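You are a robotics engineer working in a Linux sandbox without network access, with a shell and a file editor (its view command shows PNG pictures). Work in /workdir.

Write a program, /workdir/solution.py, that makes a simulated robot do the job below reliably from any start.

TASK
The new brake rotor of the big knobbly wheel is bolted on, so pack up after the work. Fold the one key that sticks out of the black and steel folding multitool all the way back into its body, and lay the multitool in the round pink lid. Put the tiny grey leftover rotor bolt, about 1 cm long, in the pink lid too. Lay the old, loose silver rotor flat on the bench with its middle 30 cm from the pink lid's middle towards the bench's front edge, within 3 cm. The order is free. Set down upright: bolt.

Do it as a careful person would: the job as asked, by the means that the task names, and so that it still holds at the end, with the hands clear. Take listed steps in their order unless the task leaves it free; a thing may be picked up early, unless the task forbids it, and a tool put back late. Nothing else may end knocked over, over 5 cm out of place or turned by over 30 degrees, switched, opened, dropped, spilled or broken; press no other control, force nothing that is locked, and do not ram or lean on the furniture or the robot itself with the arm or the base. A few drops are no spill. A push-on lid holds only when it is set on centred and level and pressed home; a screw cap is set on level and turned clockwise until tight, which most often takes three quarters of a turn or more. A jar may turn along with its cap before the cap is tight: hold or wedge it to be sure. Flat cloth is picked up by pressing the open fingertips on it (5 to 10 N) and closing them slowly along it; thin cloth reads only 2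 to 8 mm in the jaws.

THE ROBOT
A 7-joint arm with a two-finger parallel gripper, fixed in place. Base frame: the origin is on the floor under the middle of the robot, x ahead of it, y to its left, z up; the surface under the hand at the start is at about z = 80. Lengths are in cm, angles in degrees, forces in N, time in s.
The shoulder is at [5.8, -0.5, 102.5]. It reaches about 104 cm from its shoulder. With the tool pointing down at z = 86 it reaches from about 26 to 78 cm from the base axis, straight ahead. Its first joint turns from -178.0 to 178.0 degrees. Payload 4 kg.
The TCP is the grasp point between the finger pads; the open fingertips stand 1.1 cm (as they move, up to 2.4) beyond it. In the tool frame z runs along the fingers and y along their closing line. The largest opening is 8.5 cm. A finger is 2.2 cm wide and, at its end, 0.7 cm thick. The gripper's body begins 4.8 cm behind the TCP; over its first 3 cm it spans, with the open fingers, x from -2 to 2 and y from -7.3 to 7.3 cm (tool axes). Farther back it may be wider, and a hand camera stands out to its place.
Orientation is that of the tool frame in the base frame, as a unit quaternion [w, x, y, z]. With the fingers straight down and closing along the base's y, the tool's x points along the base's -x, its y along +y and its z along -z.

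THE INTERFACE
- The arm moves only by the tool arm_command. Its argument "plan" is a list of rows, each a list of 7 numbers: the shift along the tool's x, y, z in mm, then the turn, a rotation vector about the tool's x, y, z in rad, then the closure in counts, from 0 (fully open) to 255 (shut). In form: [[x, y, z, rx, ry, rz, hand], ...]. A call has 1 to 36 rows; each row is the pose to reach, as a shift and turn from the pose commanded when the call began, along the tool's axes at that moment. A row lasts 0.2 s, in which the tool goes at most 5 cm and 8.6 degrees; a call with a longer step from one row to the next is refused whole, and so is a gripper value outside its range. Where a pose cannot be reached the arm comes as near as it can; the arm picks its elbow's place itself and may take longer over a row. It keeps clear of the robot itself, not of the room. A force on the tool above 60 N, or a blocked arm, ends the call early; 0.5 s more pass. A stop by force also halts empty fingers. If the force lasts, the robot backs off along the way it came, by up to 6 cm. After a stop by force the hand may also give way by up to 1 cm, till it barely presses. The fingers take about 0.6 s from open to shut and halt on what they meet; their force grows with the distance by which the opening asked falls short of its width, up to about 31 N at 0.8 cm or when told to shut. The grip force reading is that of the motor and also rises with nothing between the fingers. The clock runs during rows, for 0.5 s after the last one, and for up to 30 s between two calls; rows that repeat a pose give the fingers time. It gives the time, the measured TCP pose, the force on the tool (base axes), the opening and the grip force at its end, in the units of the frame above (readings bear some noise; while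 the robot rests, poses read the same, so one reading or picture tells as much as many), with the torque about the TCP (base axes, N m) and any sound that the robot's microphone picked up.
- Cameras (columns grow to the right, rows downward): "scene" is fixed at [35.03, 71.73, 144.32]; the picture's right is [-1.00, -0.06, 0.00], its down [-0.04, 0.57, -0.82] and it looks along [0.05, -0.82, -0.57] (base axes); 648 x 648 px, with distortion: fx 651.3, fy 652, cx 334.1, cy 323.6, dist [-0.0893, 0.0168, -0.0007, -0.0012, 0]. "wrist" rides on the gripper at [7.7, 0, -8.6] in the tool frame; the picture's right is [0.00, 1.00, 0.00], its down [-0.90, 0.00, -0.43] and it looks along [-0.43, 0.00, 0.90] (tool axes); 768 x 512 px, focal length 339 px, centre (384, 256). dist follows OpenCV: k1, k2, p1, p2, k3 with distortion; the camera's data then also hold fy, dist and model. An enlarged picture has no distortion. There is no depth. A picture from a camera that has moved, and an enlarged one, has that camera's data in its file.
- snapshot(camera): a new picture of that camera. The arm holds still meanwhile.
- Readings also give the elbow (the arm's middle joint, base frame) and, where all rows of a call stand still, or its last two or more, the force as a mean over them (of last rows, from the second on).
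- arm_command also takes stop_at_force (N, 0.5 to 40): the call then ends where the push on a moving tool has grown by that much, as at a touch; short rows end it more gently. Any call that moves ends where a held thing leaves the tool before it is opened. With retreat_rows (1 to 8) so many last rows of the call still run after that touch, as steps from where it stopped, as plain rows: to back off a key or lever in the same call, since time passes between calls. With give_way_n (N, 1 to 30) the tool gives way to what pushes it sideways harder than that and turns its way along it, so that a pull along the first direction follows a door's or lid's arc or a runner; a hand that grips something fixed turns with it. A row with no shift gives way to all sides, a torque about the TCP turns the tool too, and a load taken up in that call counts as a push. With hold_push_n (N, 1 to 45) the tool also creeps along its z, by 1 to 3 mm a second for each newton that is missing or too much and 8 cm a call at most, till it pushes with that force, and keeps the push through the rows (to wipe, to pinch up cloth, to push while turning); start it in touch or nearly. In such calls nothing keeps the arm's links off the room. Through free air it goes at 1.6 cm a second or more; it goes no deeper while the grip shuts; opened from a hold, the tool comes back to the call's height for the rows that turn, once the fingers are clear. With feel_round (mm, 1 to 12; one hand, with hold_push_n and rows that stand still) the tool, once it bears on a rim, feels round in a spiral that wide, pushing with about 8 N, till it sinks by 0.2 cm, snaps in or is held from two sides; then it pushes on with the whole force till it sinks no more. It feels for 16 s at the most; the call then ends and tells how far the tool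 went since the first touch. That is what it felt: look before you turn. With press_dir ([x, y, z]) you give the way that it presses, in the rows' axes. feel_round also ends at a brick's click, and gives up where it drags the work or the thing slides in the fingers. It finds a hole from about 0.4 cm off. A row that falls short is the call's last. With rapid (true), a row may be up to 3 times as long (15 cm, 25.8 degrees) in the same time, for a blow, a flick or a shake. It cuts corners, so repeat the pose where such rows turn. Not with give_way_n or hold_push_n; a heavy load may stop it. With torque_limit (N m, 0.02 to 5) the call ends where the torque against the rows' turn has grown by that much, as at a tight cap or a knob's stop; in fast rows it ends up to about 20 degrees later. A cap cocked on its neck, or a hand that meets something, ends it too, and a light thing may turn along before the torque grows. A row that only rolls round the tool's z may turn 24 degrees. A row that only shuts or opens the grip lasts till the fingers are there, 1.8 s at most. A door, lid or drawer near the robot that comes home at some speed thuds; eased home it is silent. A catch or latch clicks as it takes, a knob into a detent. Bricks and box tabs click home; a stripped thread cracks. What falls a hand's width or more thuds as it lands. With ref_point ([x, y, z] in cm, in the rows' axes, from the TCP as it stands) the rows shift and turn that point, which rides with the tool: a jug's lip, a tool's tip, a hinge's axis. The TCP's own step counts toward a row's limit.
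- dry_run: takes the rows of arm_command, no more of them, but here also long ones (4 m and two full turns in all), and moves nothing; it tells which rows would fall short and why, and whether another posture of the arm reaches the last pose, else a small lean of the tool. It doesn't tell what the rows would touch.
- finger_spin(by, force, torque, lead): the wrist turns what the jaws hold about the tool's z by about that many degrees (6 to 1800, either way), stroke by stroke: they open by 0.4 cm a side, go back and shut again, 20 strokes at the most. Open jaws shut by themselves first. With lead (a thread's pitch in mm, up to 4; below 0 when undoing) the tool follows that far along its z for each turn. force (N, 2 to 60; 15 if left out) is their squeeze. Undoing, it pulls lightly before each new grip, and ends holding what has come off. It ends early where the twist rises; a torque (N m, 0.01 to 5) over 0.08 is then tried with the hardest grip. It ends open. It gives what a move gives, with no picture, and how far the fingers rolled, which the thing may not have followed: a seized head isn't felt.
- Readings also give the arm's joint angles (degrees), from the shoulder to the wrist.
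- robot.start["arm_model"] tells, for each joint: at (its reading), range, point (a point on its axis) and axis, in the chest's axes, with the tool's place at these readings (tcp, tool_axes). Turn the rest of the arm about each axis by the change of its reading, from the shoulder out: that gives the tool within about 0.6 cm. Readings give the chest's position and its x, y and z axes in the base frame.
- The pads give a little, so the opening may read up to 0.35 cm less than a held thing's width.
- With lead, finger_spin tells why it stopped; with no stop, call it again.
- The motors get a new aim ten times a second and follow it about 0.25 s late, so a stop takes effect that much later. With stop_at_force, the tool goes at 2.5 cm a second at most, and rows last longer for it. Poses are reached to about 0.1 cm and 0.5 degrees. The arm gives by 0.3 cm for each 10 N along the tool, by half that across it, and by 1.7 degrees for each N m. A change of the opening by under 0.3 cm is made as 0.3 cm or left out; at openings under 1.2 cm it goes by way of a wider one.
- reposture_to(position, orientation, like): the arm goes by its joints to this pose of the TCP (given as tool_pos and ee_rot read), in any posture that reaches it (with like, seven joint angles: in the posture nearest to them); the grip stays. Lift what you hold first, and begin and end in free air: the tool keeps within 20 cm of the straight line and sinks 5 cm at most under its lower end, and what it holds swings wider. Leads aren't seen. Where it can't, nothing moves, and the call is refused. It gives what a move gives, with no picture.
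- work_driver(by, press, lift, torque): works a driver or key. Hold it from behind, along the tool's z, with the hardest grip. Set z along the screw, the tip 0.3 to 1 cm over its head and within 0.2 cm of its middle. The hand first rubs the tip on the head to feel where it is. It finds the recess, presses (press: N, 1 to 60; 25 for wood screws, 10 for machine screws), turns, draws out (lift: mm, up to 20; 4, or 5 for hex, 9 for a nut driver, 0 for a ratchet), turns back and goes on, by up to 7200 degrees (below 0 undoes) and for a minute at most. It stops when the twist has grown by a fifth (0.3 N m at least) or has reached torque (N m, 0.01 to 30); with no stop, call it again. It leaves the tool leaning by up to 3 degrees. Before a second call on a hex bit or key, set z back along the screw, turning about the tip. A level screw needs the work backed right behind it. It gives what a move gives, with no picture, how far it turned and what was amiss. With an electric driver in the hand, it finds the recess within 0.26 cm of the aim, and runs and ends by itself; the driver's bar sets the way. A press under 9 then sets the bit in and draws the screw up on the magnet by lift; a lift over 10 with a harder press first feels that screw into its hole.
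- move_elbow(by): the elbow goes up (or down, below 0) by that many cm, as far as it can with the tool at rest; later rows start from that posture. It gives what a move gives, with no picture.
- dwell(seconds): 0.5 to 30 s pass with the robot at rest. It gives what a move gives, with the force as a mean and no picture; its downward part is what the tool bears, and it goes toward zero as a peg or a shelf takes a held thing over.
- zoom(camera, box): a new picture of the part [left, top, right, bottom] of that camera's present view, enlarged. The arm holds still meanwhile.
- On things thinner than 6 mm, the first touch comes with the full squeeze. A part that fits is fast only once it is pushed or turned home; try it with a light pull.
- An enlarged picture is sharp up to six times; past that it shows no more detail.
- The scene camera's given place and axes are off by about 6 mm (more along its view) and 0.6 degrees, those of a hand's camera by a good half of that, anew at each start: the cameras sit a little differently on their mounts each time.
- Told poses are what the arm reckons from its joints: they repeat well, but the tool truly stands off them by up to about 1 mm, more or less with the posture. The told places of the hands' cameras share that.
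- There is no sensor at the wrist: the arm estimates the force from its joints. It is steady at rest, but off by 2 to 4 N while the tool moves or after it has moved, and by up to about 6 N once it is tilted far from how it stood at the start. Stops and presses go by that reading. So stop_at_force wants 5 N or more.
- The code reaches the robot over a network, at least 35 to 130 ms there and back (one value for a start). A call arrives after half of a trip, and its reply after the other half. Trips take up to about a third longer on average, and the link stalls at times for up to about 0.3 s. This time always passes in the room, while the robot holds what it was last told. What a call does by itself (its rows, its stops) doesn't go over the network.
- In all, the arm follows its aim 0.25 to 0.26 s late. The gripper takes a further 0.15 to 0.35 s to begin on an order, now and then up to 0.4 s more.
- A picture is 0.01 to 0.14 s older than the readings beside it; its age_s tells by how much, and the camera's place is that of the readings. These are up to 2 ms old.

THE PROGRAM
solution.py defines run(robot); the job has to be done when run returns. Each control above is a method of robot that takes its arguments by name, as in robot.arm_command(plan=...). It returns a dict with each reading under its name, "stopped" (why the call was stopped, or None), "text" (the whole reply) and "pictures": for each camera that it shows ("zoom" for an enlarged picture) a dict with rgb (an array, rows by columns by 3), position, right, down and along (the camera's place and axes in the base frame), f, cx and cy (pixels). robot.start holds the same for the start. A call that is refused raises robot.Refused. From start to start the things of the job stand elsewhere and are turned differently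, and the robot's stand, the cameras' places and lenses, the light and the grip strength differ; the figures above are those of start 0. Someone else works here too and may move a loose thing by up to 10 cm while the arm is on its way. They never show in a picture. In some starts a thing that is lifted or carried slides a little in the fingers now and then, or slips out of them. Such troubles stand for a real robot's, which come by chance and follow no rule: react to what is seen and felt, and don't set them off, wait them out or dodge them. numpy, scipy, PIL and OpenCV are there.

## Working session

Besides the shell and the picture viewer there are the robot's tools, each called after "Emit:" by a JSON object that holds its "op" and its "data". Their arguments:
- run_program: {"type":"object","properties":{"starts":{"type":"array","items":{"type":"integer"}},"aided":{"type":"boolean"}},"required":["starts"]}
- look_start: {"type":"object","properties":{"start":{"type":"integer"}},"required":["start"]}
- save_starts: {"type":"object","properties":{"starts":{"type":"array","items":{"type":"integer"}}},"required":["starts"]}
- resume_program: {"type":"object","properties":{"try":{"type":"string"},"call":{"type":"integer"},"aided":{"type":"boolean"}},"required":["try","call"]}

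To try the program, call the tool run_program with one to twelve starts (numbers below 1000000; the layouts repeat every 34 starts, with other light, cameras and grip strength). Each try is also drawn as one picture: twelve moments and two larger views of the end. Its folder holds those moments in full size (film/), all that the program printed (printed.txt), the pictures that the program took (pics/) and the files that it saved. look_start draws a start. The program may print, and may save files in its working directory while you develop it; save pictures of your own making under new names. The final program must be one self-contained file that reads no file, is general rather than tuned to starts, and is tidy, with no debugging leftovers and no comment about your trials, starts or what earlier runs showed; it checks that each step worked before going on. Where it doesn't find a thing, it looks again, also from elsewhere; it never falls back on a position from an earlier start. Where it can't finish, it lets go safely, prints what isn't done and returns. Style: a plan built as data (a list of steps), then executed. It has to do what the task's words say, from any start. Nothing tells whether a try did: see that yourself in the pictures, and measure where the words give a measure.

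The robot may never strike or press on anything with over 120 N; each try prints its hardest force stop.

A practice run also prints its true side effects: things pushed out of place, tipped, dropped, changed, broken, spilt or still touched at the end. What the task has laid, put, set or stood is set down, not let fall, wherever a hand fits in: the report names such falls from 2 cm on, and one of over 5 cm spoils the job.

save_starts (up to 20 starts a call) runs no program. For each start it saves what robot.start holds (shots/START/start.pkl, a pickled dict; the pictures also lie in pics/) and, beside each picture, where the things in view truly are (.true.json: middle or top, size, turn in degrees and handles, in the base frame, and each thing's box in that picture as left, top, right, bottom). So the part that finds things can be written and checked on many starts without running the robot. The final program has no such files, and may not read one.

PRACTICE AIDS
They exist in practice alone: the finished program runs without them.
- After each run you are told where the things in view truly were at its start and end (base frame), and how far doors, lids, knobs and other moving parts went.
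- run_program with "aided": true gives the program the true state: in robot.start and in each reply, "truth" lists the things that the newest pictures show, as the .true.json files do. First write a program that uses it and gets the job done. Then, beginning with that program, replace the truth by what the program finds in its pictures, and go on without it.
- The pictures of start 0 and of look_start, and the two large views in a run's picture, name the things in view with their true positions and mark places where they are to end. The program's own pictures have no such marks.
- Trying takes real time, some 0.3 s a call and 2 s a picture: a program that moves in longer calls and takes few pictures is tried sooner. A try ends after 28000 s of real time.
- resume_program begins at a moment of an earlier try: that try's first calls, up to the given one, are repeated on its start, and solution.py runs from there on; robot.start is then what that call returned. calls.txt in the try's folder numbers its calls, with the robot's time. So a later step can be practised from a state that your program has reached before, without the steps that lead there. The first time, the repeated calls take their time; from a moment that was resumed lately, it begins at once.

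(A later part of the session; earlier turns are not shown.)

```bash
cd /workdir; cat dev/p1_motion.py
```

```text
"""Pack up after a rotor change: fold the multitool, put it and the spare bolt into the pink lid,
and lay the old rotor 30 cm in front of the lid.  Lengths are in cm, angles in degrees."""

from collections import namedtuple
from itertools import product

import cv2
import numpy as np
from scipy.ndimage import map_coordinates
from scipy.optimize import least_squares, minimize
from scipy.spatial.transform import Rotation

UP = np.array([0.0, 0.0, 1.0])
BENCH_Z = 80.0

# The hand and its camera.
FULL_OPEN = 8.5
HALF_PAD = 1.1
PAD_CORNER = 0.4
CAMERA_IN_TOOL = np.array([7.7, 0.0, -8.6])
CAMERA_PITCH = 25.6
FINGER_SLOPE = 0.07     # rays that point further down the picture may meet the fingers
AIM_PITCH = 11.0        # a thing is looked at this far ahead of the fingers' direction
WRIST_TO_TCP = 31.0
WRIST_REACH = (26.0, 71.0)
LEAST_TWIST, EASY_TWIST, MOST_TWIST = -320.0, -15.0, 15.0       # headings, from the arm's own direction
LEAN = 25.0             # reaches the lid, and brings a corner of each pad down to the bench
CARRY = 2.4

# The things.
LID_RADIUS, LID_RIM, LID_FLOOR = 9.75, 1.2, 0.2
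TOOL_WIDTH, PIVOT = 3.9, np.array([3.1, 0.8, 0.7])      # the key's hinge: to the nose, to the left, up
KEY_LENGTH, KEY_WIDTH = 4.8, 0.45
HEAD_HEIGHT, HEAD_WIDTH, LYING_TILT = 0.87, 0.9, 74.0
BOLT_PROFILE = np.array([(radius, 0.0, height) for radius, height in (
    (0, 0), (0.19, 0), (0.24, 0.06), (0.24, 0.8), (0.45, 0.8), (0.45, 0.92), (0.4, 1.03), (0.28, 1.1), (0, 1.1))])
ROTOR_RADIUS, ROTOR_THICKNESS = 8.0, 0.2
ROTOR_FROM_LID = 30.0


class Trouble(Exception):
    """A step did not go as planned; it may be tried again."""


class Lost(Trouble):
    """A thing cannot be found, so there is no use in trying again."""


# ---------------------------------------------------------------- geometry

def way(angle):
    """The level unit vector at this compass angle."""
    return np.array([np.cos(np.radians(angle)), np.sin(np.radians(angle)), 0.0])


def bearing(vector):
    return float(np.degrees(np.arctan2(vector[1], vector[0])))


def wrap(angle, lowest=-180.0, period=360.0):
    return (angle - lowest) % period + lowest


def at_height(point, height):
    """The point straight over or under this one, so high above the bench."""
    return np.array([point[0], point[1], BENCH_Z + height])


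def gap(a, b):
    """The level distance between two points."""
    return float(np.hypot(a[0] - b[0], a[1] - b[1]))


def turn_about(axis, angle):
    return Rotation.from_rotvec(np.asarray(axis) * np.radians(angle)).as_matrix()


def hand_axes(heading, lean=0.0):
    """Tool axes with a level closing line; the camera looks, and the fingers lean, along the heading."""
    y = way(heading + 90)
    z = turn_about(y, -lean) @ -UP
    return np.column_stack([np.cross(y, z), y, z])


def tip_reach(opening):
    """How far the fingertips stand beyond the TCP; they swing out on links as they close."""
    return 1.1 + 0.92 * (np.sqrt(5.71 ** 2 - (opening / 2 - 0.49) ** 2) - 4.3)


def tcp_for_corner(point, axes, opening):
    """Where the TCP is when the point lies between the lowest corners of the leaning pads."""
    low_side = -1 if axes[2, 0] > 0.01 else 1
    return point - axes @ [low_side * HALF_PAD, 0.0, tip_reach(opening)]


# ---------------------------------------------------------------- the arm

class Arm:
    """Straight, guarded and checked moves on top of arm_command."""

    def __init__(self, robot):
        self.robot = robot
        self.counts = 0
        self.held = None        # the opening while a thing is held
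        self.shoulder = np.add(robot.start["chest position"], robot.start["arm_model"]["point"][1])
        self.note(robot.start)

    def note(self, reply):
        w, x, y, z = reply["ee_rot"]
        self.pos = np.array(reply["tool_pos"], float)
        self.axes = Rotation.from_quat([x, y, z, w]).as_matrix()
        self.opening = reply["opening"]
        self.squeeze = reply["grasp_force"]
        self.joints = reply["joint angles"]
        return reply["stopped"]

    @property
    def heading(self):
        return bearing(self.axes[:, 1]) - 90

    @property
    def lean(self):
        return float(np.degrees(np.arctan2(self.axes[:, 2] @ way(self.heading), -self.axes[2, 2])))

    def outward(self, point):
        return bearing(point - self.shoulder)

    def easy_heading(self, point):
        return self.outward(point) + EASY_TWIST

    def either_way(self, point, heading):
        """This heading or its opposite, whichever the last joint reaches more easily."""
        return wrap(heading, self.outward(point) - 172, 180)

    def reaches(self, pos, axes):
        return WRIST_REACH[0] < np.linalg.norm(pos - WRIST_TO_TCP * axes[:, 2] - self.shoulder) < WRIST_REACH[1]

    def handy_heading(self, point):
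        """The heading nearest to the easy one at which the leaning hand reaches a point."""
        headings = self.easy_heading(point) - np.arange(0, 180, 45)
        return next((heading for heading in headings if self.reaches(point, hand_axes(heading, LEAN))), headings[0])

    def send(self, poses, **options):
        """One call through these poses; returns why it was stopped, if it was."""
        plan = [[*map(float, self.axes.T @ (pos - self.pos) * 10),
                 *map(float, Rotation.from_matrix(self.axes.T @ axes).as_rotvec()), self.counts]
                for pos, axes in poses]
        return self.note(self.robot.arm_command(plan=plan, **options))

    def check_load(self):
        if self.held is not None and abs(self.opening - self.held) > 0.4:
            self.held = None
            raise Trouble("it slipped out of the fingers")

    def follow(self, poses, **options):
        """Runs through the poses; a lost load or a hand that falls short raises Trouble."""
        for first in range(0, len(poses), 36):
            part = poses[first:first + 36]
            stopped = self.send(part, **options)
            self.check_load()
            miss = np.linalg.norm(self.pos - part[-1][0])
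            twist = np.degrees(Rotation.from_matrix(self.axes.T @ part[-1][1]).magnitude())
            if miss > 0.8 or twist > 3:
                raise Trouble(f"the hand fell short by {miss:.1f} cm ({stopped or 'out of reach'})")

    def line(self, pos, axes, step):
        turn = Rotation.from_matrix(self.axes.T @ axes).as_rotvec()
        rows = int(max(np.linalg.norm(pos - self.pos) / step, np.degrees(np.linalg.norm(turn)) / 7)) + 1
        return [(self.pos + (pos - self.pos) * share, self.axes @ Rotation.from_rotvec(turn * share).as_matrix())
                for share in np.arange(1, rows + 1) / rows]

    def move(self, pos, axes=None, step=3.0, **options):
        self.follow(self.line(pos, self.axes if axes is None else axes, step), **options)

    def rise(self, by, step=1.5):
        self.move(self.pos + by * UP, step=step)

    def travel(self, pos, heading, lean=0.0, step=4.0):
        """Goes round the shoulder and turns the hand the way that its last joint allows."""
        def polar(point, facing, leaning):
            twist = wrap(facing - self.outward(point), LEAST_TWIST)
            return np.array([gap(point, self.shoulder), self.outward(point), point[2], twist, leaning])

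        start, end = polar(self.pos, self.heading, self.lean), polar(pos, heading, lean)
        change = end - start
        length = np.linalg.norm([change[0], np.radians(change[1]) * max(start[0], end[0]), change[2]])
        rows = int(max(length / step, np.hypot(change[1] + change[3], change[4]) / 7)) + 1
        poses = []
        for share in np.arange(1, rows + 1) / rows:
            radius, angle, z, twist, leaning = start + change * share
            poses.append((at_height(self.shoulder + radius * way(angle), z - BENCH_Z),
                          hand_axes(angle + twist, leaning)))
        self.follow(poses)

    def settle(self, pos, axes, within=0.05):
        """Works off what joint friction has left of the way to a pose."""
        for _ in range(4):
            if np.linalg.norm(self.pos - pos) < within:
                break
            self.move(pos, axes)

    def reach_down(self, pos, heading, lean, opening, height=5.0):
        """Comes down on a pose from above, and stops if something is in the way."""
        axes = hand_axes(heading, lean)
        self.travel(pos + height * UP, heading, lean)
        self.grip(opening)
        self.move(pos, axes, step=0.5, stop_at_force=12)
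        self.settle(pos, axes)

    def touch(self, depth, drift=0.0):
        """Sinks till something bears the hand, which is due after this depth; returns how much sooner it came."""
        start, axes = self.pos, self.axes
        for _ in range(6):
            sunk = start[2] - self.pos[2]
            poses = self.line(start + (max(sunk, depth) + 0.45) * (drift - UP), axes, 0.05)[:36]
            stopped = self.send(poses, stop_at_force=9)
            self.check_load()
            lag = self.pos - poses[-1][0]
            if stopped and start[2] - self.pos[2] < sunk + 0.05:
                break
            if not stopped and lag[2] > 0.28:
                self.send([(self.pos + lag, self.axes)])
                break
        return depth - (start[2] - self.pos[2])

    def grip(self, opening):
        counts = int(np.clip(round(255 * (1 - opening / FULL_OPEN)), 0, 255))
        if counts != self.counts:
            self.counts = counts
            self.send([(self.pos, self.axes)] * 2)

    def take(self, narrowest, widest):
        """Closes on a thing and checks that it has a width between these two."""
        self.grip(narrowest - 1.0)
        if not narrowest < self.opening < widest or self.squeeze < 5:
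            raise Trouble(f"the fingers missed it and read {self.opening:.1f} cm")
        self.held = self.opening

    def release(self):
        self.held = None
        self.grip(self.opening + 1.3)

    def stand_up(self):
        """Takes a high, elbow-up posture with the last joint well inside its range."""
        self.move(at_height(self.pos, 31))
        angle = self.outward(self.pos)
        x, y, z, w = Rotation.from_matrix(hand_axes(angle - 90)).as_quat()
        self.note(self.robot.reposture_to(
            position=list(map(float, at_height(self.shoulder + 42 * way(angle), 31))),
            orientation=list(map(float, (w, x, y, z))), like=[angle, 15, 0, 80, 0, 85, 90]))
```

```bash
cd /workdir; cat dev/p2_view.py dev/p3_find.py
```

```text
# ---------------------------------------------------------------- pictures

class View:
    """A picture of the hand camera, with the camera's true place on its mount worked in."""

    def __init__(self, picture, mount):
        self.rgb = picture["rgb"]
        told = np.column_stack([picture["right"], picture["down"], picture["along"]])
        self.position = picture["position"] + told @ mount[:3]
        self.axes = told @ turn_about(UP, mount[3])
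        self.f = picture["f"]
        self.centre = np.array([picture["cx"], picture["cy"]]) - 0.5
        self.size = np.array(picture["rgb"].shape[1::-1])

    def project(self, points):
        local = (points - self.position) @ self.axes
        return self.centre + self.f * local[..., :2] / np.maximum(local[..., 2:], 0.1)

    def locate(self, pixels, height):
        """Where the rays through these pixels come down to a height above the bench."""
        slopes = (pixels - self.centre) / self.f
        rays = np.concatenate([slopes, np.ones_like(slopes[..., :1])], -1) @ self.axes.T
        return self.position + rays * (BENCH_Z + height - self.position[2]) / rays[..., 2:]

    def shows(self, points):
        """Whether the points lie in the picture, clear of the fingers."""
        pixels = self.project(points)
        inside = ((pixels > 0) & (pixels < self.size - 1)).all(-1)
        return inside & ((pixels[..., 1] - self.centre[1]) / self.f < FINGER_SLOPE)

    def sample(self, image, points):
        pixels = self.project(points).astype(np.float32)
        return cv2.remap(image, pixels, None, cv2.INTER_LINEAR, borderMode=cv2.BORDER_REPLICATE)


def grid(middle, half, step, height=0.0):
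    """Points of a level square, as seen from above with x to the right."""
    offsets = np.arange(-round(half / step), round(half / step) + 1) * step
    x, y = np.meshgrid(middle[0] + offsets, middle[1] + offsets)
    return np.dstack([x, y, np.full_like(x, BENCH_Z + height)])


def blur(image, sigma):
    return cv2.GaussianBlur(image.astype(np.float32), (0, 0), sigma)


def rounded(corners, radius):
    """Points round a flat shape that reaches a radius beyond these corners."""
    angles = np.radians(np.arange(0, 360, 15))
    ring = radius * np.column_stack([np.cos(angles), np.sin(angles)])
    return (np.reshape(corners, (-1, 1, 2)) + ring).reshape(-1, 2)


def prism(section, axis, low, high):
    """The corners of a solid with this section, from low to high along an axis."""
    return np.vstack([np.insert(section, axis, end, axis=1) for end in (low, high)])


def outline_step(image, pixels, reach):
    """By how much the image is higher just inside than just outside the hull of these pixels."""
    hull = cv2.convexHull(pixels.astype(np.float32))[:, 0]
    sides = np.roll(hull, -1, 0) - hull
    ends = np.cumsum(np.linalg.norm(sides, axis=1))
    along = (np.arange(160) + 0.5) / 160 * ends[-1]
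    index = np.searchsorted(ends, along)
    forward = sides[index] / np.linalg.norm(sides[index], axis=1, keepdims=True)
    points = hull[index] + sides[index] - forward * (ends[index] - along)[:, None]
    outward = reach * forward[:, ::-1] * [1, -1]
    inner, outer = (map_coordinates(image, (points + sign * outward).T[::-1], order=1, mode="nearest")
                    for sign in (-1, 1))
    return float(np.mean(inner - outer))


def fit_outline(image, parts, guesses, steps, scales):
    """The pose at which the outlines of parts(pose) follow the image best, and how well they do."""
    for scale in scales:
        soft = blur(image, scale)

        def cost(pose):
            return -np.mean([outline_step(soft, part, 1.5 * scale) for part in parts(pose)])

        first = min(np.array(guesses, float), key=cost)
        simplex = first + np.vstack([np.zeros(len(steps)), np.diag(steps)]) * scale / scales[0]
        best = minimize(cost, first, method="Nelder-Mead", options={"initial_simplex": simplex, "xatol": 0.01})
        guesses = [best.x]
    return best.x, -best.fun


def channels(rgb):
    return np.moveaxis(blur(rgb, 0.8) + 5, 2, 0)


def woodiness(rgb):
    """Near 1 where a picture shows lit wood, near 0 where it shows something grey or dark."""
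    red, _, blue = channels(rgb)
    return np.min([warmth / np.percentile(warmth, 80) for warmth in (red - blue, np.log(red / blue))], axis=0)


def greyness(rgb):
    """Near 1 on steel and black, near 0 on the wood and the pink, in light or shade."""
    red, green, blue = channels(rgb)
    tint = np.log(red / np.minimum(green, blue))
    return np.clip(1 - tint / np.median(tint[tint >= 0.6 * np.percentile(tint, 80)]), 0, 1)


def pinkness(rgb):
    red, green, blue = channels(rgb)
    return np.clip(np.log(red * blue / green ** 2) / 0.7, 0, 1)


def fit_mount(pictures):
    """The camera's shift and roll on its mount, from where the open fingers hide the wood."""
    wood = np.max([woodiness(picture["rgb"]) for picture in pictures], axis=0)
    fine, corner = 4, np.array([190, 250])
    window = cv2.resize(wood[corner[1]:420, corner[0]:-corner[0]], None, fx=fine, fy=fine)
    _, blobs, stats, _ = cv2.connectedComponentsWithStats((window < 0.55).astype(np.uint8))
    fingers = 1 + np.argsort(stats[1:, cv2.CC_STAT_AREA])[-2:]
    hand = corner + (np.argwhere(np.isin(blobs, fingers))[:, ::-1] + 0.5) / fine - 0.5
    right, down, along = (turn_about(way(90), -CAMERA_PITCH) @ turn_about(UP, 90)).T
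    in_tool = dict(pictures[0], position=CAMERA_IN_TOOL, right=right, down=down, along=along)
    face = rounded([(x, tip_reach(FULL_OPEN) - PAD_CORNER) for x in (PAD_CORNER - HALF_PAD, HALF_PAD - PAD_CORNER)], PAD_CORNER)
    pads = prism(face, 1, -FULL_OPEN / 2, FULL_OPEN / 2)

    def tops_and_inner_edges(pixels):
        left, right = pixels[pixels[:, 0] < in_tool["cx"]], pixels[pixels[:, 0] > in_tool["cx"]]
        return np.array([left[:, 1].min(), right[:, 1].min(), left[:, 0].max(), right[:, 0].min()])

    seen = tops_and_inner_edges(hand)
    return least_squares(lambda mount: tops_and_inner_edges(View(in_tool, mount).project(pads)) - seen, np.zeros(4)).x


# ---------------------------------------------------------------- finding things

# A thing shows as a ring of its mark (inside) with a ring free of it (outside), by at least some contrast.
Thing = namedtuple("Thing", "name mark height inside outside contrast distance")
LID = Thing("lid", pinkness, LID_RIM, (0, 9.0), (11.0, 13.0), 0.5, 32)
MULTITOOL = Thing("multitool", greyness, 1.0, (0, 2.2), (4.6, 6.0), 0.25, 21)
BOLT = Thing("bolt", greyness, 0.7, (0, 0.45), (0.9, 1.4), 0.2, 20)
ROTOR = Thing("rotor", greyness, ROTOR_THICKNESS, (6.4, 7.8), (8.4, 9.6), 0.25, 28)

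# The heading is that of the multitool's nose or of a lying bolt's head.
Sighting = namedtuple("Sighting", "place heading key_out lying", defaults=(0.0, False, False))


def fit_front_edge(views, middle):
    """The direction into the bench and the distance of its front edge from the base axis."""
    points = grid(middle, 60, 0.4)
    places = np.vstack([points[view.shows(points)] for view in views])
    wood = np.concatenate([0.5 - view.sample(greyness(view.rgb), points)[view.shows(points)] for view in views])
    depths = np.arange(10, 60, 0.25)

    def steps(angle):
        profile = np.histogram(places @ way(angle), len(depths) - 1, depths[[0, -1]], weights=wood)[0]
        return np.convolve(profile, [1] * 6 + [-1] * 6, "same")

    angle = bearing(middle)
    for span, count in ((90, 91), (2, 21)):
        angle = max(angle + np.linspace(-span, span, count), key=lambda trial: steps(trial).max())
    return way(angle), depths[steps(angle).argmax()]


def ring_mean(marks, seen, ring):
    """The mean mark in a ring round each point, where most of the ring is seen."""
    share, total = (cv2.filter2D(layer, -1, ring / ring.sum(), borderType=cv2.BORDER_CONSTANT)
                    for layer in (seen, marks))
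    return total / np.where(share > 0.5, share, np.nan)


def spot(thing, views, points, on_bench):
    """The points of a grid at which the views suggest the thing, the likeliest first."""
    step = points[0, 1, 0] - points[0, 0, 0]
    radii = np.linalg.norm(grid((0, 0), thing.outside[1], step)[..., :2], axis=2)
    best = np.full(on_bench.shape, -1.0)
    for view in views:
        seen = (view.shows(points) & on_bench).astype(np.float32)
        marks = seen * view.sample(thing.mark(view.rgb), points)
        inside, outside = (ring_mean(marks, seen, (low <= radii) & (radii <= high))
                           for low, high in (thing.inside, thing.outside))
        best = np.fmax(best, np.where(inside - outside > thing.contrast, inside - 2 * outside, np.nan))
    peaks = (best == cv2.dilate(best, np.ones(radii.shape))) & (best > -1)
    if DEBUG: print('   spot',thing.name,[(p[:2].round(1).tolist(),round(float(b),2)) for p,b in list(zip(points[peaks][np.argsort(-best[peaks])],np.sort(best[peaks])[::-1]))[:3]])
    return [at_height(point, 0) for point in points[peaks][np.argsort(-best[peaks])]]


def measure_disc(view, thing, radius, near):
    """The middle of the lid or the rotor, if its round outline shows there."""
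    disc = prism(rounded([0, 0], radius), 2, 0, thing.height)
    pose, quality = fit_outline(thing.mark(view.rgb), lambda pose: [view.project(disc + at_height(pose, 0))],
                                [near[:2]], [0.5, 0.5], (4, 1.5))
    if DEBUG: print('   disc',thing.name,pose.round(2),round(quality,2))
    return Sighting(at_height(pose, 0)) if quality > 0.4 else None


def on_multitool(sighting, local):
    """Points given towards the multitool's nose, to its left and up, in the base frame."""
    return sighting.place + local @ turn_about(UP, sighting.heading).T


def on_key(angle, radius):
    """The point so far along the key, which is open by this angle, in the multitool's frame."""
    return PIVOT + radius * turn_about(way(90), angle) @ way(180)


def tool_body(radius, width):
    return prism(rounded([(-PIVOT[0], PIVOT[2]), (PIVOT[0], PIVOT[2])], radius), 1, -width / 2, width / 2)


def turned_round(tool):
    return tool._replace(heading=tool.heading + 180)


def measure_multitool(view, near, nose):
    """The body's pose, if it shows there; its nose is as expected unless an empty slot tells otherwise."""
    grey = greyness(view.rgb)
    body = tool_body(0.55, TOOL_WIDTH)

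    def posed(pose):
        return Sighting(np.append(pose[:2], near[2]), pose[2])

    guesses = [(*(near + shift * way(angle))[:2], angle) for angle in range(0, 180, 15) for shift in (-1, 0, 1)]
    pose, quality = fit_outline(grey, lambda pose: [view.project(on_multitool(posed(pose), body))],
                                guesses, [0.4, 0.4, 8], (5, 2.5, 1.2))
    slot = np.array([[on_key(0, radius) for radius in np.linspace(1.5, 4.5, 20)]])
    tool = posed([*pose[:2], wrap(pose[2], nose - 90, 180)])
    own, opposite = (view.sample(grey, on_multitool(end, slot)).mean() for end in (tool, turned_round(tool)))
    if DEBUG: print('   tool',pose.round(2),round(quality,2),np.round([own,opposite],2))
    if quality < 0.22:
        return None
    if opposite < 0.6 * own:
        return turned_round(tool)._replace(key_out=True)
    return tool._replace(key_out=own < 0.6 * opposite)


def measure_key(view, tool):
    """The multitool and how far its key is open, from the side; 0 if no key stands clear of the body."""
    grey = greyness(view.rgb)
    body = view.project(on_multitool(tool, tool_body(0.9, TOOL_WIDTH + 0.5)))
    grey = blur(cv2.fillConvexPoly(grey, cv2.convexHull(body.astype(np.int32)), 0), 1.0)
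    ball = rounded([0, 0], view.f * KEY_WIDTH / 2 / np.linalg.norm(tool.place - view.position))

    def quality(trial):
        ends = np.array([on_key(trial[1], radius) for radius in (2.0, KEY_LENGTH)])
        return outline_step(grey, (view.project(on_multitool(trial[0], ends))[:, None] + ball).reshape(-1, 2), 2.5)

    best = max(product([tool] if tool.key_out else [tool, turned_round(tool)], range(30, 181)), key=quality)
    if DEBUG: print('   key',best[1],round(quality(best),2),best[0] is tool)
    return best if tool.key_out or quality(best) > 0.12 else (tool, 0)


def bolt_surface():
    """Points on the bolt, from the middle of its head, and the normals there."""
    sides = np.diff(BOLT_PROFILE, axis=0)
    points = BOLT_PROFILE[:-1] + np.linspace(0, 1, 50)[:, None, None] * sides - HEAD_HEIGHT * UP
    normals = np.broadcast_to(np.cross(way(90), sides) / np.linalg.norm(sides, axis=1, keepdims=True), points.shape)
    turns = [turn_about(UP, angle) for angle in range(0, 360, 2)]
    return [np.vstack([part.reshape(-1, 3) @ turn for turn in turns]) for part in (points, normals)]


def head_of(bolt):
    """The middle of the bolt's head."""
    return bolt.place + (HEAD_WIDTH / 2 if bolt.lying else HEAD_HEIGHT) * UP


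def measure_bolt(view, near):
    """The bolt in an enlarged view, standing or lying; it looks grey wherever it doesn't mirror the ground."""
    grey = cv2.pyrDown(greyness(view.rgb).astype(np.float32))
    surface = bolt_surface()
    sight = (near - view.position) / np.linalg.norm(near - view.position)
    half = int(0.6 * view.f / np.linalg.norm(near - view.position))

    def match(bolt):
        axes = turn_about(UP, bolt.heading) @ turn_about(way(90), LYING_TILT * bolt.lying)
        points, normals = (part @ axes.T for part in surface)
        mirrored = sight[2] - 2 * (normals @ sight) * normals[:, 2]
        middle = view.project(head_of(bolt))
        far_first = np.argsort(-points @ sight)
        column, row = np.round((view.project(head_of(bolt) + points[far_first]) - middle) / 2 + half).astype(int).T
        picture = np.zeros((2 * half + 1, 2 * half + 1))
        picture[row, column] = np.clip(0.6 + 2 * mirrored[far_first], 0, 1)
        _, likeness, _, corner = cv2.minMaxLoc(cv2.matchTemplate(grey, blur(picture, 1), cv2.TM_CCOEFF_NORMED))
        head = view.locate(2.0 * (np.array(corner) + half), head_of(bolt)[2] - BENCH_Z)
        contrast = likeness * grey[corner[1]:, corner[0]:][:len(picture), :len(picture)].std() / picture.std()
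        return likeness * min(1, 2 * contrast), bolt._replace(place=np.append(head[:2], near[2]))

    def best(bolts):
        return max(map(match, bolts), key=lambda found: found[0])

    likeness, bolt = best([Sighting(near)] + [Sighting(near, angle, lying=True) for angle in range(0, 360, 15)])
    turns = np.arange(-10, 11, 2) if bolt.lying else [0]
    likeness, bolt = best([bolt._replace(heading=bolt.heading + turn) for turn in turns])
    if DEBUG: print('   bolt',bolt.place.round(2),bolt.lying,bolt.heading,round(likeness,2))
    return bolt if likeness > 0.7 else None
```

```bash
cd /workdir; cat dev/p4_job.py
```

```text
# ---------------------------------------------------------------- the job

class Job:
    """What is known of the bench, and the looks and moves that the plan is made of."""

    def __init__(self, robot):
        self.robot = robot
        self.arm = Arm(robot)
        self.mount = np.zeros(4)
        self.inward = self.edge = None
        self.likely = {}
        self.last_seen = {}
        self.key_pressed = False

    # ---- looking

    def snapshot(self):
        return self.robot.snapshot(camera="wrist")["pictures"]["wrist"]

    def enlarge(self, view, point):
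        """A sixfold enlargement of the present view round a point."""
        half = view.size / 12
        middle = np.clip(view.project(point), half, view.size - half)
        box = [int(edge) for edge in (*(middle - half), *(middle + half))]
        return View(self.robot.zoom(camera="wrist", box=box)["pictures"]["zoom"], self.mount)

    def depth(self, points):
        """How far behind the bench's front edge the points lie."""
        return points @ self.inward - self.edge

    def in_lid(self, place):
        return LID in self.last_seen and gap(place, self.last_seen[LID]) < LID_RADIUS

    def on_ground(self, place):
        return at_height(place, LID_FLOOR if self.in_lid(place) else 0)

    def look_round(self, shift=0):
        """Pictures the bench from above, for the camera's mount, the front edge and where things may be."""
        arm = self.arm
        arm.grip(FULL_OPEN)
        arm.stand_up()
        if self.inward is None:
            self.inward, _ = fit_front_edge([View(self.snapshot(), self.mount)], arm.pos)
        angles = bearing(self.inward) + shift + np.arange(-44, 40, 20)
        pictures = []
        for angle in angles if arm.outward(arm.pos) < angles.mean() else angles[::-1]:
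            arm.travel(at_height(arm.shoulder + 48 * way(angle), 33), angle - 90)
            pictures.append(self.snapshot())
        self.mount = fit_mount(pictures)
        views = [View(picture, self.mount) for picture in pictures]
        self.inward, self.edge = fit_front_edge(views, 50 * self.inward)
        for thing in (LID, MULTITOOL, BOLT, ROTOR):
            self.likely[thing] = self.leads(thing, views, (self.edge + 25) * self.inward, 65)

    def leads(self, thing, views, middle, half):
        """Where these views suggest the thing, in the part of the bench that is clear of the wheel."""
        points = grid(middle, half, min(0.3, thing.inside[1] / 4), thing.height)
        return [self.on_ground(place) for place in spot(thing, views, points, self.depth(points) > 0.5)
                if self.in_lid(place) or (self.depth(place) < 41 + 1.5 * thing.inside[1]
                                          and gap(place, self.arm.shoulder) < 73 + 1.5 * thing.inside[1])]

    def look_at(self, place, distance, lean, aside=0.0):
        """A view of a place from this far away, with the hand leaning so or as it has to; None if out of reach."""
        arm = self.arm
        for twist, lean in product((0, -45, -90, -135), (lean, LEAN)):
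            heading = arm.easy_heading(place) + twist
            axes = hand_axes(heading, lean)
            camera = place - distance * hand_axes(heading, lean + AIM_PITCH)[:, 2] + aside * axes[:, 1]
            if arm.reaches(camera - axes @ CAMERA_IN_TOOL, axes):
                arm.travel(camera - axes @ CAMERA_IN_TOOL, heading, lean)
                arm.grip(FULL_OPEN)
                return View(self.snapshot(), self.mount)
        return None

    def close_view(self, thing, place):
        return self.look_at(place + thing.height * UP, thing.distance, 0 if thing is MULTITOOL else LEAN)

    def measure(self, thing, view, near):
        if thing is BOLT:
            return measure_bolt(self.enlarge(view, near + thing.height * UP), near)
        if thing is MULTITOOL:
            return measure_multitool(view, near, self.arm.easy_heading(near) + 180)
        return measure_disc(view, thing, LID_RADIUS if thing is LID else ROTOR_RADIUS, near)

    def inspect(self, thing, place):
        """Measures the thing from close by, if it is at or near this place."""
        view = self.close_view(thing, place)
        leads = self.leads(thing, [view], place, 12 + thing.outside[1]) if view else []
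        for lead in sorted(leads[:4], key=lambda lead: gap(lead, place) > 2):
            if gap(lead, place) > 2:
                view, place = self.close_view(thing, lead), lead
            seen = view and self.measure(thing, view, lead)
            if seen:
                return seen
        return None

    def search(self, thing):
        """The places to try, in turn: the last known one, then those that ever new looks round suggest."""
        yield from [self.last_seen[thing]] if thing in self.last_seen else self.likely.get(thing, [])[:2]
        for shift in (0, -10, 7):
            self.look_round(shift)
            yield from self.likely[thing][:5]

    def find(self, thing):
        for place in self.search(thing):
            seen = self.inspect(thing, place)
            if seen:
                self.last_seen[thing] = seen.place
                return seen
        raise Lost(f"the {thing.name} is nowhere to be seen")

    # ---- handling

    def carry(self, thing, point, goal, heading, lean, drift=0.0):
        """Lifts what is held, brings this point of it to the goal, and sets it down by feel."""
        arm = self.arm
        in_hand = arm.axes.T @ (point - arm.pos)
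        axes = hand_axes(heading, lean)
        pos = goal - axes @ in_hand
        try:
            arm.rise(CARRY, step=0.4)
            arm.travel(np.append(pos[:2], arm.pos[2]), heading, arm.lean, step=1.2)
            arm.move(pos + CARRY * UP, axes)
            arm.move(pos + 0.7 * (UP - drift), axes, step=0.3, stop_at_force=9)
            arm.touch(arm.pos[2] - pos[2], drift)
        finally:
            self.last_seen[thing] = self.on_ground(arm.pos + arm.axes @ in_hand)
        arm.release()
        arm.rise(1.5, step=0.3)
        arm.rise(7)

    def let_go(self):
        """Sets down whatever is held and takes the hand up and away from it."""
        arm = self.arm
        try:
            if arm.held is not None:
                arm.touch(min(CARRY, arm.pos[2] - BENCH_Z - tip_reach(arm.opening)))
        finally:
            arm.release()
            arm.send(arm.line(at_height(arm.pos, max(12, arm.pos[2] - BENCH_Z)), arm.axes, 1.0))

    def clear_spot(self, near, apart_from):
        """A place near this one that is easy to reach, and well away from the edge and these things."""
        others = [(place, 11 + thing.inside[1]) for thing in apart_from
                  for place in ([self.last_seen[thing]] if thing in self.last_seen else self.likely[thing][:1])]
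        spots = [at_height(self.arm.shoulder + radius * way(bearing(self.inward) + angle), 0)
                 for radius in (48, 51, 54) for angle in range(-21, 22, 3)]

        def cost(place):
            lacks = [14 - self.depth(place)] + [room - gap(place, other) for other, room in others]
            return gap(place, near) + 50 * max(0, *lacks)

        return min(spots, key=cost)

    def in_the_lid(self, aside):
        """A place on the lid's floor, so far to the left of its middle as the arm sees it."""
        lid = self.last_seen[LID]
        return self.on_ground(lid + aside * way(self.arm.easy_heading(lid) + 90))

    # ---- the multitool

    def take_multitool(self, tool, lean):
        heading = self.arm.either_way(tool.place, tool.heading)
        corner = tool.place - HALF_PAD * np.cos(np.radians(lean)) * way(heading) + 0.2 * UP
        self.arm.reach_down(tcp_for_corner(corner, hand_axes(heading, lean), TOOL_WIDTH), heading, lean, 5.6)
        self.arm.take(3.5, 4.4)

    def key_is_folded(self, tool):
        return self.key_pressed and not tool.key_out

    def fold_key(self, tool):
        """Does what is due next: lay the multitool handy, swing its key over, or press the key home."""
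        self.key_pressed = False
        place = self.clear_spot(tool.place, (LID, BOLT, ROTOR))
        nose = self.arm.easy_heading(place) + 180
        angle = None
        if gap(place, tool.place) < 3 and abs(wrap(tool.heading - nose)) < 15:
            tool, angle = measure_key(self.look_at(on_multitool(tool, PIVOT), 20, 0, aside=12), tool)
        if angle is None or abs(wrap(tool.heading - nose)) > 15:
            self.take_multitool(tool, 0)
            self.carry(MULTITOOL, tool.place, place, self.arm.heading + nose - tool.heading, 0)
        elif angle > 68:
            self.swing_key(tool, angle)
        else:
            self.press_key(tool, angle)

    def swing_key(self, tool, angle):
        """Pinches the key and turns it about its hinge, while the bench bears the body."""
        arm = self.arm
        axes = hand_axes(tool.heading + 180, LEAN)
        hinge = on_multitool(tool, PIVOT)
        pos = on_multitool(tool, on_key(angle, KEY_LENGTH - 0.9)) - (tip_reach(KEY_WIDTH) - 1.0) * axes[:, 2]
        arm.reach_down(pos, tool.heading + 180, LEAN, 2.0)
        arm.take(0.15, 0.8)
        turns = [turn_about(axes[:, 1], share * min(2 * LEAN, angle - 50)) for share in np.linspace(0.1, 1, 10)]
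        arm.follow([(hinge + 0.2 * UP + turn @ (pos - hinge), turn @ axes) for turn in turns])
        arm.release()
        arm.rise(5)

    def press_key(self, tool, angle):
        """Follows the key's tip down with shut fingers, and feels whether it ends level with the others."""
        arm = self.arm
        axes = hand_axes(tool.heading + 180)

        def on_tip(opened):
            inset = np.array([0.7, -0.25, 0.0]) * max(0, 1 - opened / 56)
            return on_multitool(tool, on_key(opened, KEY_LENGTH) + inset) + (tip_reach(0) + KEY_WIDTH / 2) * UP

        arc = [on_tip(opened) for opened in np.linspace(max(angle, 56), 8, 16)]
        arm.reach_down(arc[0] + 0.5 * UP, tool.heading + 180, 0, 0, height=2.5)
        arm.follow([(pos, axes) for pos in arc], stop_at_force=20)
        self.key_pressed = abs(arm.touch(arm.pos[2] - on_tip(0)[2])) < 0.25
        arm.rise(6)

    def lies_in_lid(self, tool):
        return gap(tool.place, self.last_seen[LID]) < 4

    def lay_multitool_in_lid(self, tool):
        """Comes down on a slant, so that the light lid is never nudged into the clutter behind it."""
        goal = self.in_the_lid(2.6)
        self.take_multitool(tool, LEAN)
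        self.carry(MULTITOOL, tool.place, goal, self.arm.easy_heading(goal), LEAN, drift=-0.5 * self.inward)

    # ---- the bolt

    def stands_in_lid(self, bolt):
        return not bolt.lying and gap(bolt.place, self.last_seen[LID]) < 5.5

    def move_bolt(self, bolt):
        """Does what is due next: fetch a bolt that lies awkwardly, stand it up, or carry it into the lid."""
        arm = self.arm
        twist = wrap(bolt.heading + 180 - arm.outward(bolt.place), LEAST_TWIST)
        if not bolt.lying:
            self.stand_bolt_in_lid(bolt)
        elif twist < MOST_TWIST and arm.reaches(head_of(bolt) + 2 * UP, hand_axes(0)) and not self.in_lid(bolt.place):
            self.stand_bolt_up(bolt)
        else:
            self.fetch_bolt(bolt)

    def take_lying_bolt(self, corner, heading, lean):
        """Feels for the ground with the pads' lowest corners astride the bolt, and pinches it."""
        arm = self.arm
        arm.reach_down(tcp_for_corner(corner + 0.6 * UP, hand_axes(heading, lean), 2.2), heading, lean, 2.2)
        if arm.touch(0.6) > 0.35:
            raise Trouble("something is in the way of the fingers")
        arm.rise(0.08)
        arm.take(0.4, 1.3)

    def fetch_bolt(self, bolt):
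        """Takes the bolt across or by its ends, as the reach allows, and lays it handy with its head turned away."""
        arm = self.arm
        heading = wrap(bolt.heading, arm.outward(bolt.place) + 135, 90)
        to_middle = -0.3 * way(bolt.heading) @ way(heading + 90) * way(heading + 90)
        self.take_lying_bolt(bolt.place + to_middle + 0.07 * way(heading), heading, -35)
        place = self.clear_spot(bolt.place, (LID, MULTITOOL, ROTOR))
        self.carry(BOLT, bolt.place, place, arm.outward(place) - 135, -35)

    def stand_bolt_up(self, bolt):
        """Pinches the head in a corner of the pads, and lays the hand over till the bolt is upright."""
        self.take_lying_bolt(bolt.place + (2 * HALF_PAD - 0.5) * way(bolt.heading), bolt.heading + 180, 0)
        place = self.clear_spot(bolt.place, (LID, MULTITOOL, ROTOR))
        self.carry(BOLT, head_of(bolt), head_of(Sighting(place)), self.arm.outward(place) - 110, -LYING_TILT)

    def stand_bolt_in_lid(self, bolt):
        arm = self.arm
        heading = arm.handy_heading(bolt.place)
        axes = hand_axes(heading, LEAN)
        corner = head_of(bolt) + axes @ [0.8, 0.0, 0.4]
        arm.reach_down(tcp_for_corner(corner, axes, HEAD_WIDTH), heading, LEAN, 2.4)
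        arm.take(0.7, 1.1)
        goal = self.in_the_lid(-3.6)
        self.carry(BOLT, bolt.place, goal, arm.easy_heading(goal), LEAN)

    # ---- the rotor

    def rotor_goal(self):
        return at_height(self.last_seen[LID] - ROTOR_FROM_LID * self.inward, 0)

    def lies_before_lid(self, rotor):
        return gap(rotor.place, self.rotor_goal()) < 1.5

    def lay_rotor(self, rotor):
        """The rotor is too thin to pinch safely, so both fingertips slide it over, skimming the bench."""
        arm = self.arm
        goal = self.rotor_goal()
        angle = bearing(goal - rotor.place)
        heading = wrap(angle, arm.outward((goal + rotor.place) / 2) - 215, 180)
        lean = -LEAN * np.sign(way(heading) @ way(angle))
        axes = hand_axes(heading, lean)
        behind = np.sqrt(ROTOR_RADIUS ** 2 - (FULL_OPEN / 2) ** 2) * way(angle)
        start, end = (tcp_for_corner(place - behind, axes, FULL_OPEN) for place in (rotor.place, goal))
        arm.reach_down(start - 1.2 * way(angle) + 0.6 * UP, heading, lean, FULL_OPEN)
        arm.touch(0.6)
        self.last_seen[ROTOR] = goal
        arm.move(end, axes, step=2.0, hold_push_n=5, press_dir=list(map(float, -axes[2])), stop_at_force=20)
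        arm.move(arm.pos + UP - way(angle))
        arm.rise(6)


# ---------------------------------------------------------------- the plan

# A step looks at its things, the last of which it is about, and acts until its goal is seen to hold.
Step = namedtuple("Step", "goal things holds act tries")
PLAN = [
    Step("the key is folded into the multitool", [MULTITOOL], Job.key_is_folded, Job.fold_key, 10),
    Step("the multitool lies in the lid", [LID, MULTITOOL], Job.lies_in_lid, Job.lay_multitool_in_lid, 4),
    Step("the bolt stands in the lid", [LID, BOLT], Job.stands_in_lid, Job.move_bolt, 14),
    Step("the rotor lies 30 cm in front of the lid", [LID, ROTOR], Job.lies_before_lid, Job.lay_rotor, 5),
]


def carry_out(job, step):
    """Works on a step; returns whether its goal holds in the end."""
    for tries_left in range(step.tries, -1, -1):
        try:
            seen = [job.find(thing) for thing in step.things][-1]
            if step.holds(job, seen):
                return True
            if tries_left:
                step.act(job, seen)
        except (Trouble, job.robot.Refused) as trouble:
            print(f"Working on '{step.goal}': {trouble}.")
            job.let_go()
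            if isinstance(trouble, Lost):
                break
    return False


def run(robot):
    job = Job(robot)
    for step in PLAN:
        carry_out(job, step)
    # Once more from the top: later work, or someone else, may have undone a step.
    undone = [step.goal for step in PLAN if not carry_out(job, step)]
    job.arm.stand_up()
    print("Not done: " + "; ".join(undone) + "." if undone else "All done.")
```

```bash
cd /workdir; cat dev/build.sh dev/dbg.py dev/x5.py dev/show.sh dev/edit.py; ls runs
```

```text
#!/bin/bash
# build.sh dev [extra] | final
cd /workdir
if [ "$1" = final ]; then cat dev/p1_motion.py dev/p2_view.py dev/p3_find.py dev/p4_job.py | grep -v "if DEBUG" > solution.py
else cat dev/p1_motion.py dev/p2_view.py dev/p3_find.py dev/p4_job.py dev/dbg.py $2 > solution.py; fi
python3 -m py_compile solution.py && wc -l solution.py

# ---- dev wrapper
import json as _json, time as _time, traceback as _tb
_NAMES={'lid':'pink lid','multitool':'folding multitool','bolt':'spare bolt','rotor':'slotted brake rotor'}
_LOG=open('dbg.txt','w'); _print=print
def print(*a):
    _print(*a,file=_LOG); _LOG.flush()
    if not str(a[0]).startswith(' '): _print(*a)
DEBUG=True
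class Spy:
    def __init__(s,robot):
        s._r=robot; s.start=robot.start; s.Refused=robot.Refused; s.log=[]; s.tag=''; s.T={}; s.t=0; s.n=0; s._upd(robot.start)
    def _upd(s,r):
        for t in r.get('truth') or []: s.T[t['name']]=t
        s.t=r.get('time',s.t)
    def __getattr__(s,n):
        f=getattr(s._r,n)
        def g(**k):
            r=f(**k); s._upd(r); s.n+=1
            if n in('snapshot','zoom'):
                s.log.append(dict(kind=n,tag=s.tag,args=k,t=s.t,n=s.n,mount=list(map(float,_JOB[0].mount)),truth={n:t for n,t in s.T.items() if n in ('star key',*_NAMES.values())}))
                _json.dump(s.log,open('log.json','w'))
            elif 'tool_pos' in r:
                s.last=r
                print('      #%d t%.0f %s rows%d %s p%s F%s op%.2f gf%.0f %s'%(s.n,s.t,n[:3],len(k.get('plan',[])),k.get('stop_at_force',''),r['tool_pos'],r['wrist_force'],r['opening'],r['grasp_force'],(r['stopped'] or '')[:70]))
            return r
        return g
_JOB=[]
def _wrap(cls,name,after=None):
    f=getattr(cls,name)
    def g(self,*a,**k):
        R=self.robot; old=R.tag
        if cls is Job: R.tag=name+(':'+a[0].name if a and isinstance(a[0],Thing) else '')
        if name not in('inspect','touch','take'): print('  >',name,'#%d'%R.n)
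        try: r=f(self,*a,**k)
        finally: R.tag=old
        if after: after(self,a,r)
        return r
    setattr(cls,name,g); return g
def _insp(job,a,r):
    T=job.robot.T.get(_NAMES[a[0].name]); s=''
    if T and r:
        c=np.array(T.get('centre',T.get('top'))); e=r.place-c; s='err %s lat %.2f tilt %s'%(e[:2].round(2),e@job.arm.axes[:,1],T.get('tilt'))
        if a[0] is MULTITOOL: s+=' dyaw %.1f key %s'%(wrap(r.heading-T['yaw']),job.robot.T['star key']['now'])
    print('  inspect #%d'%job.robot.n,a[0].name,r and (r.place.round(2).tolist(),round(float(r.heading)),bool(r.key_out),r.lying),s)
_wrap(Job,'inspect',_insp)
_wrap(Job,'look_round',lambda j,a,r:print('  mount',j.mount.round(2),'inward %.1f edge %.1f'%(bearing(j.inward),j.edge)))
for _n in('fetch_bolt','stand_bolt_up','stand_bolt_in_lid','lay_rotor','swing_key','press_key','take_multitool','carry','let_go'): _wrap(Job,_n)
_wrap(Arm,'touch',lambda s,a,r:print('  touch %.2f'%r))
_wrap(Arm,'take',lambda s,a,r:print('  took %.2f gf %.0f'%(s.opening,s.squeeze)))
_init=Job.__init__
def _i(self,robot): _JOB.append(self); _init(self,robot)
Job.__init__=_i
_run=run
def run(robot):
    robot=Spy(robot)
    try: _run(robot)
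    except Exception: print(_tb.format_exc())
    print('time %.0f calls %d'%(robot.t,robot.n))

def knock(job,bolt,ang):
    arm=job.arm; h=arm.handy_heading(bolt.place); axes=hand_axes(h,LEAN)
    p=tcp_for_corner(bolt.place+0.55*UP-0.4*way(h),axes,0)
    arm.reach_down(p-2.2*way(ang),h,LEAN,0); arm.move(p+0.1*way(ang),axes,step=0.5); arm.rise(6)
def run(robot):
    robot=Spy(robot); job=Job(robot); arm=job.arm; job.look_round(); rng=np.random.default_rng(int(abs(arm.joints[0])*10))
    job.find(LID); knocks=0
    for i in range(40):
        try:
            b=job.find(BOLT)
            if not b.lying:
                print(' X standing'); knocks+=1
                if knocks>10: break
                knock(job,b,rng.uniform(0,360))
            else:
                print(' X lying twist %.0f r %.0f'%(wrap(b.heading+180-arm.outward(b.place),-320),gap(b.place,arm.shoulder)))
                (job.fetch_bolt if i%5==3 else job.move_bolt)(b)
        except (Trouble,robot.Refused) as e:
            print(' X trouble',e); job.let_go()
            if isinstance(e,Lost): break
#!/bin/bash
# short log of runs
for d in "$@"; do echo "== $d"; grep -v "^      #" $d/dbg.txt | grep -v "spot\|disc\|inspect.* lid " | cut -c1-150; done
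def sub(path,pairs):
    p=open(path).read()
    for a,b in pairs:
        if isinstance(a,tuple):
            i=p.index(a[0]); j=p.index(a[1],i) if a[1] else len(p); p=p[:i]+b+p[j:]
        else:
            assert p.count(a)==1,(a,p.count(a)); p=p.replace(a,b)
    open(path,'w').write(p)
003_start1
004_start9
005_start9
006_start9
007_start31
008_start16
009_start16
010_start16
011_start16
012_start11
012_start22
012_start33
012_start8
013_start11
014_start11
015_start11
015_start8
016_start11
016_start8
017_start11
017_start8
018_start0
018_start22
018_start5
018_start8
019_start22
020_start0
021_start0
022_start0
023_start11
```

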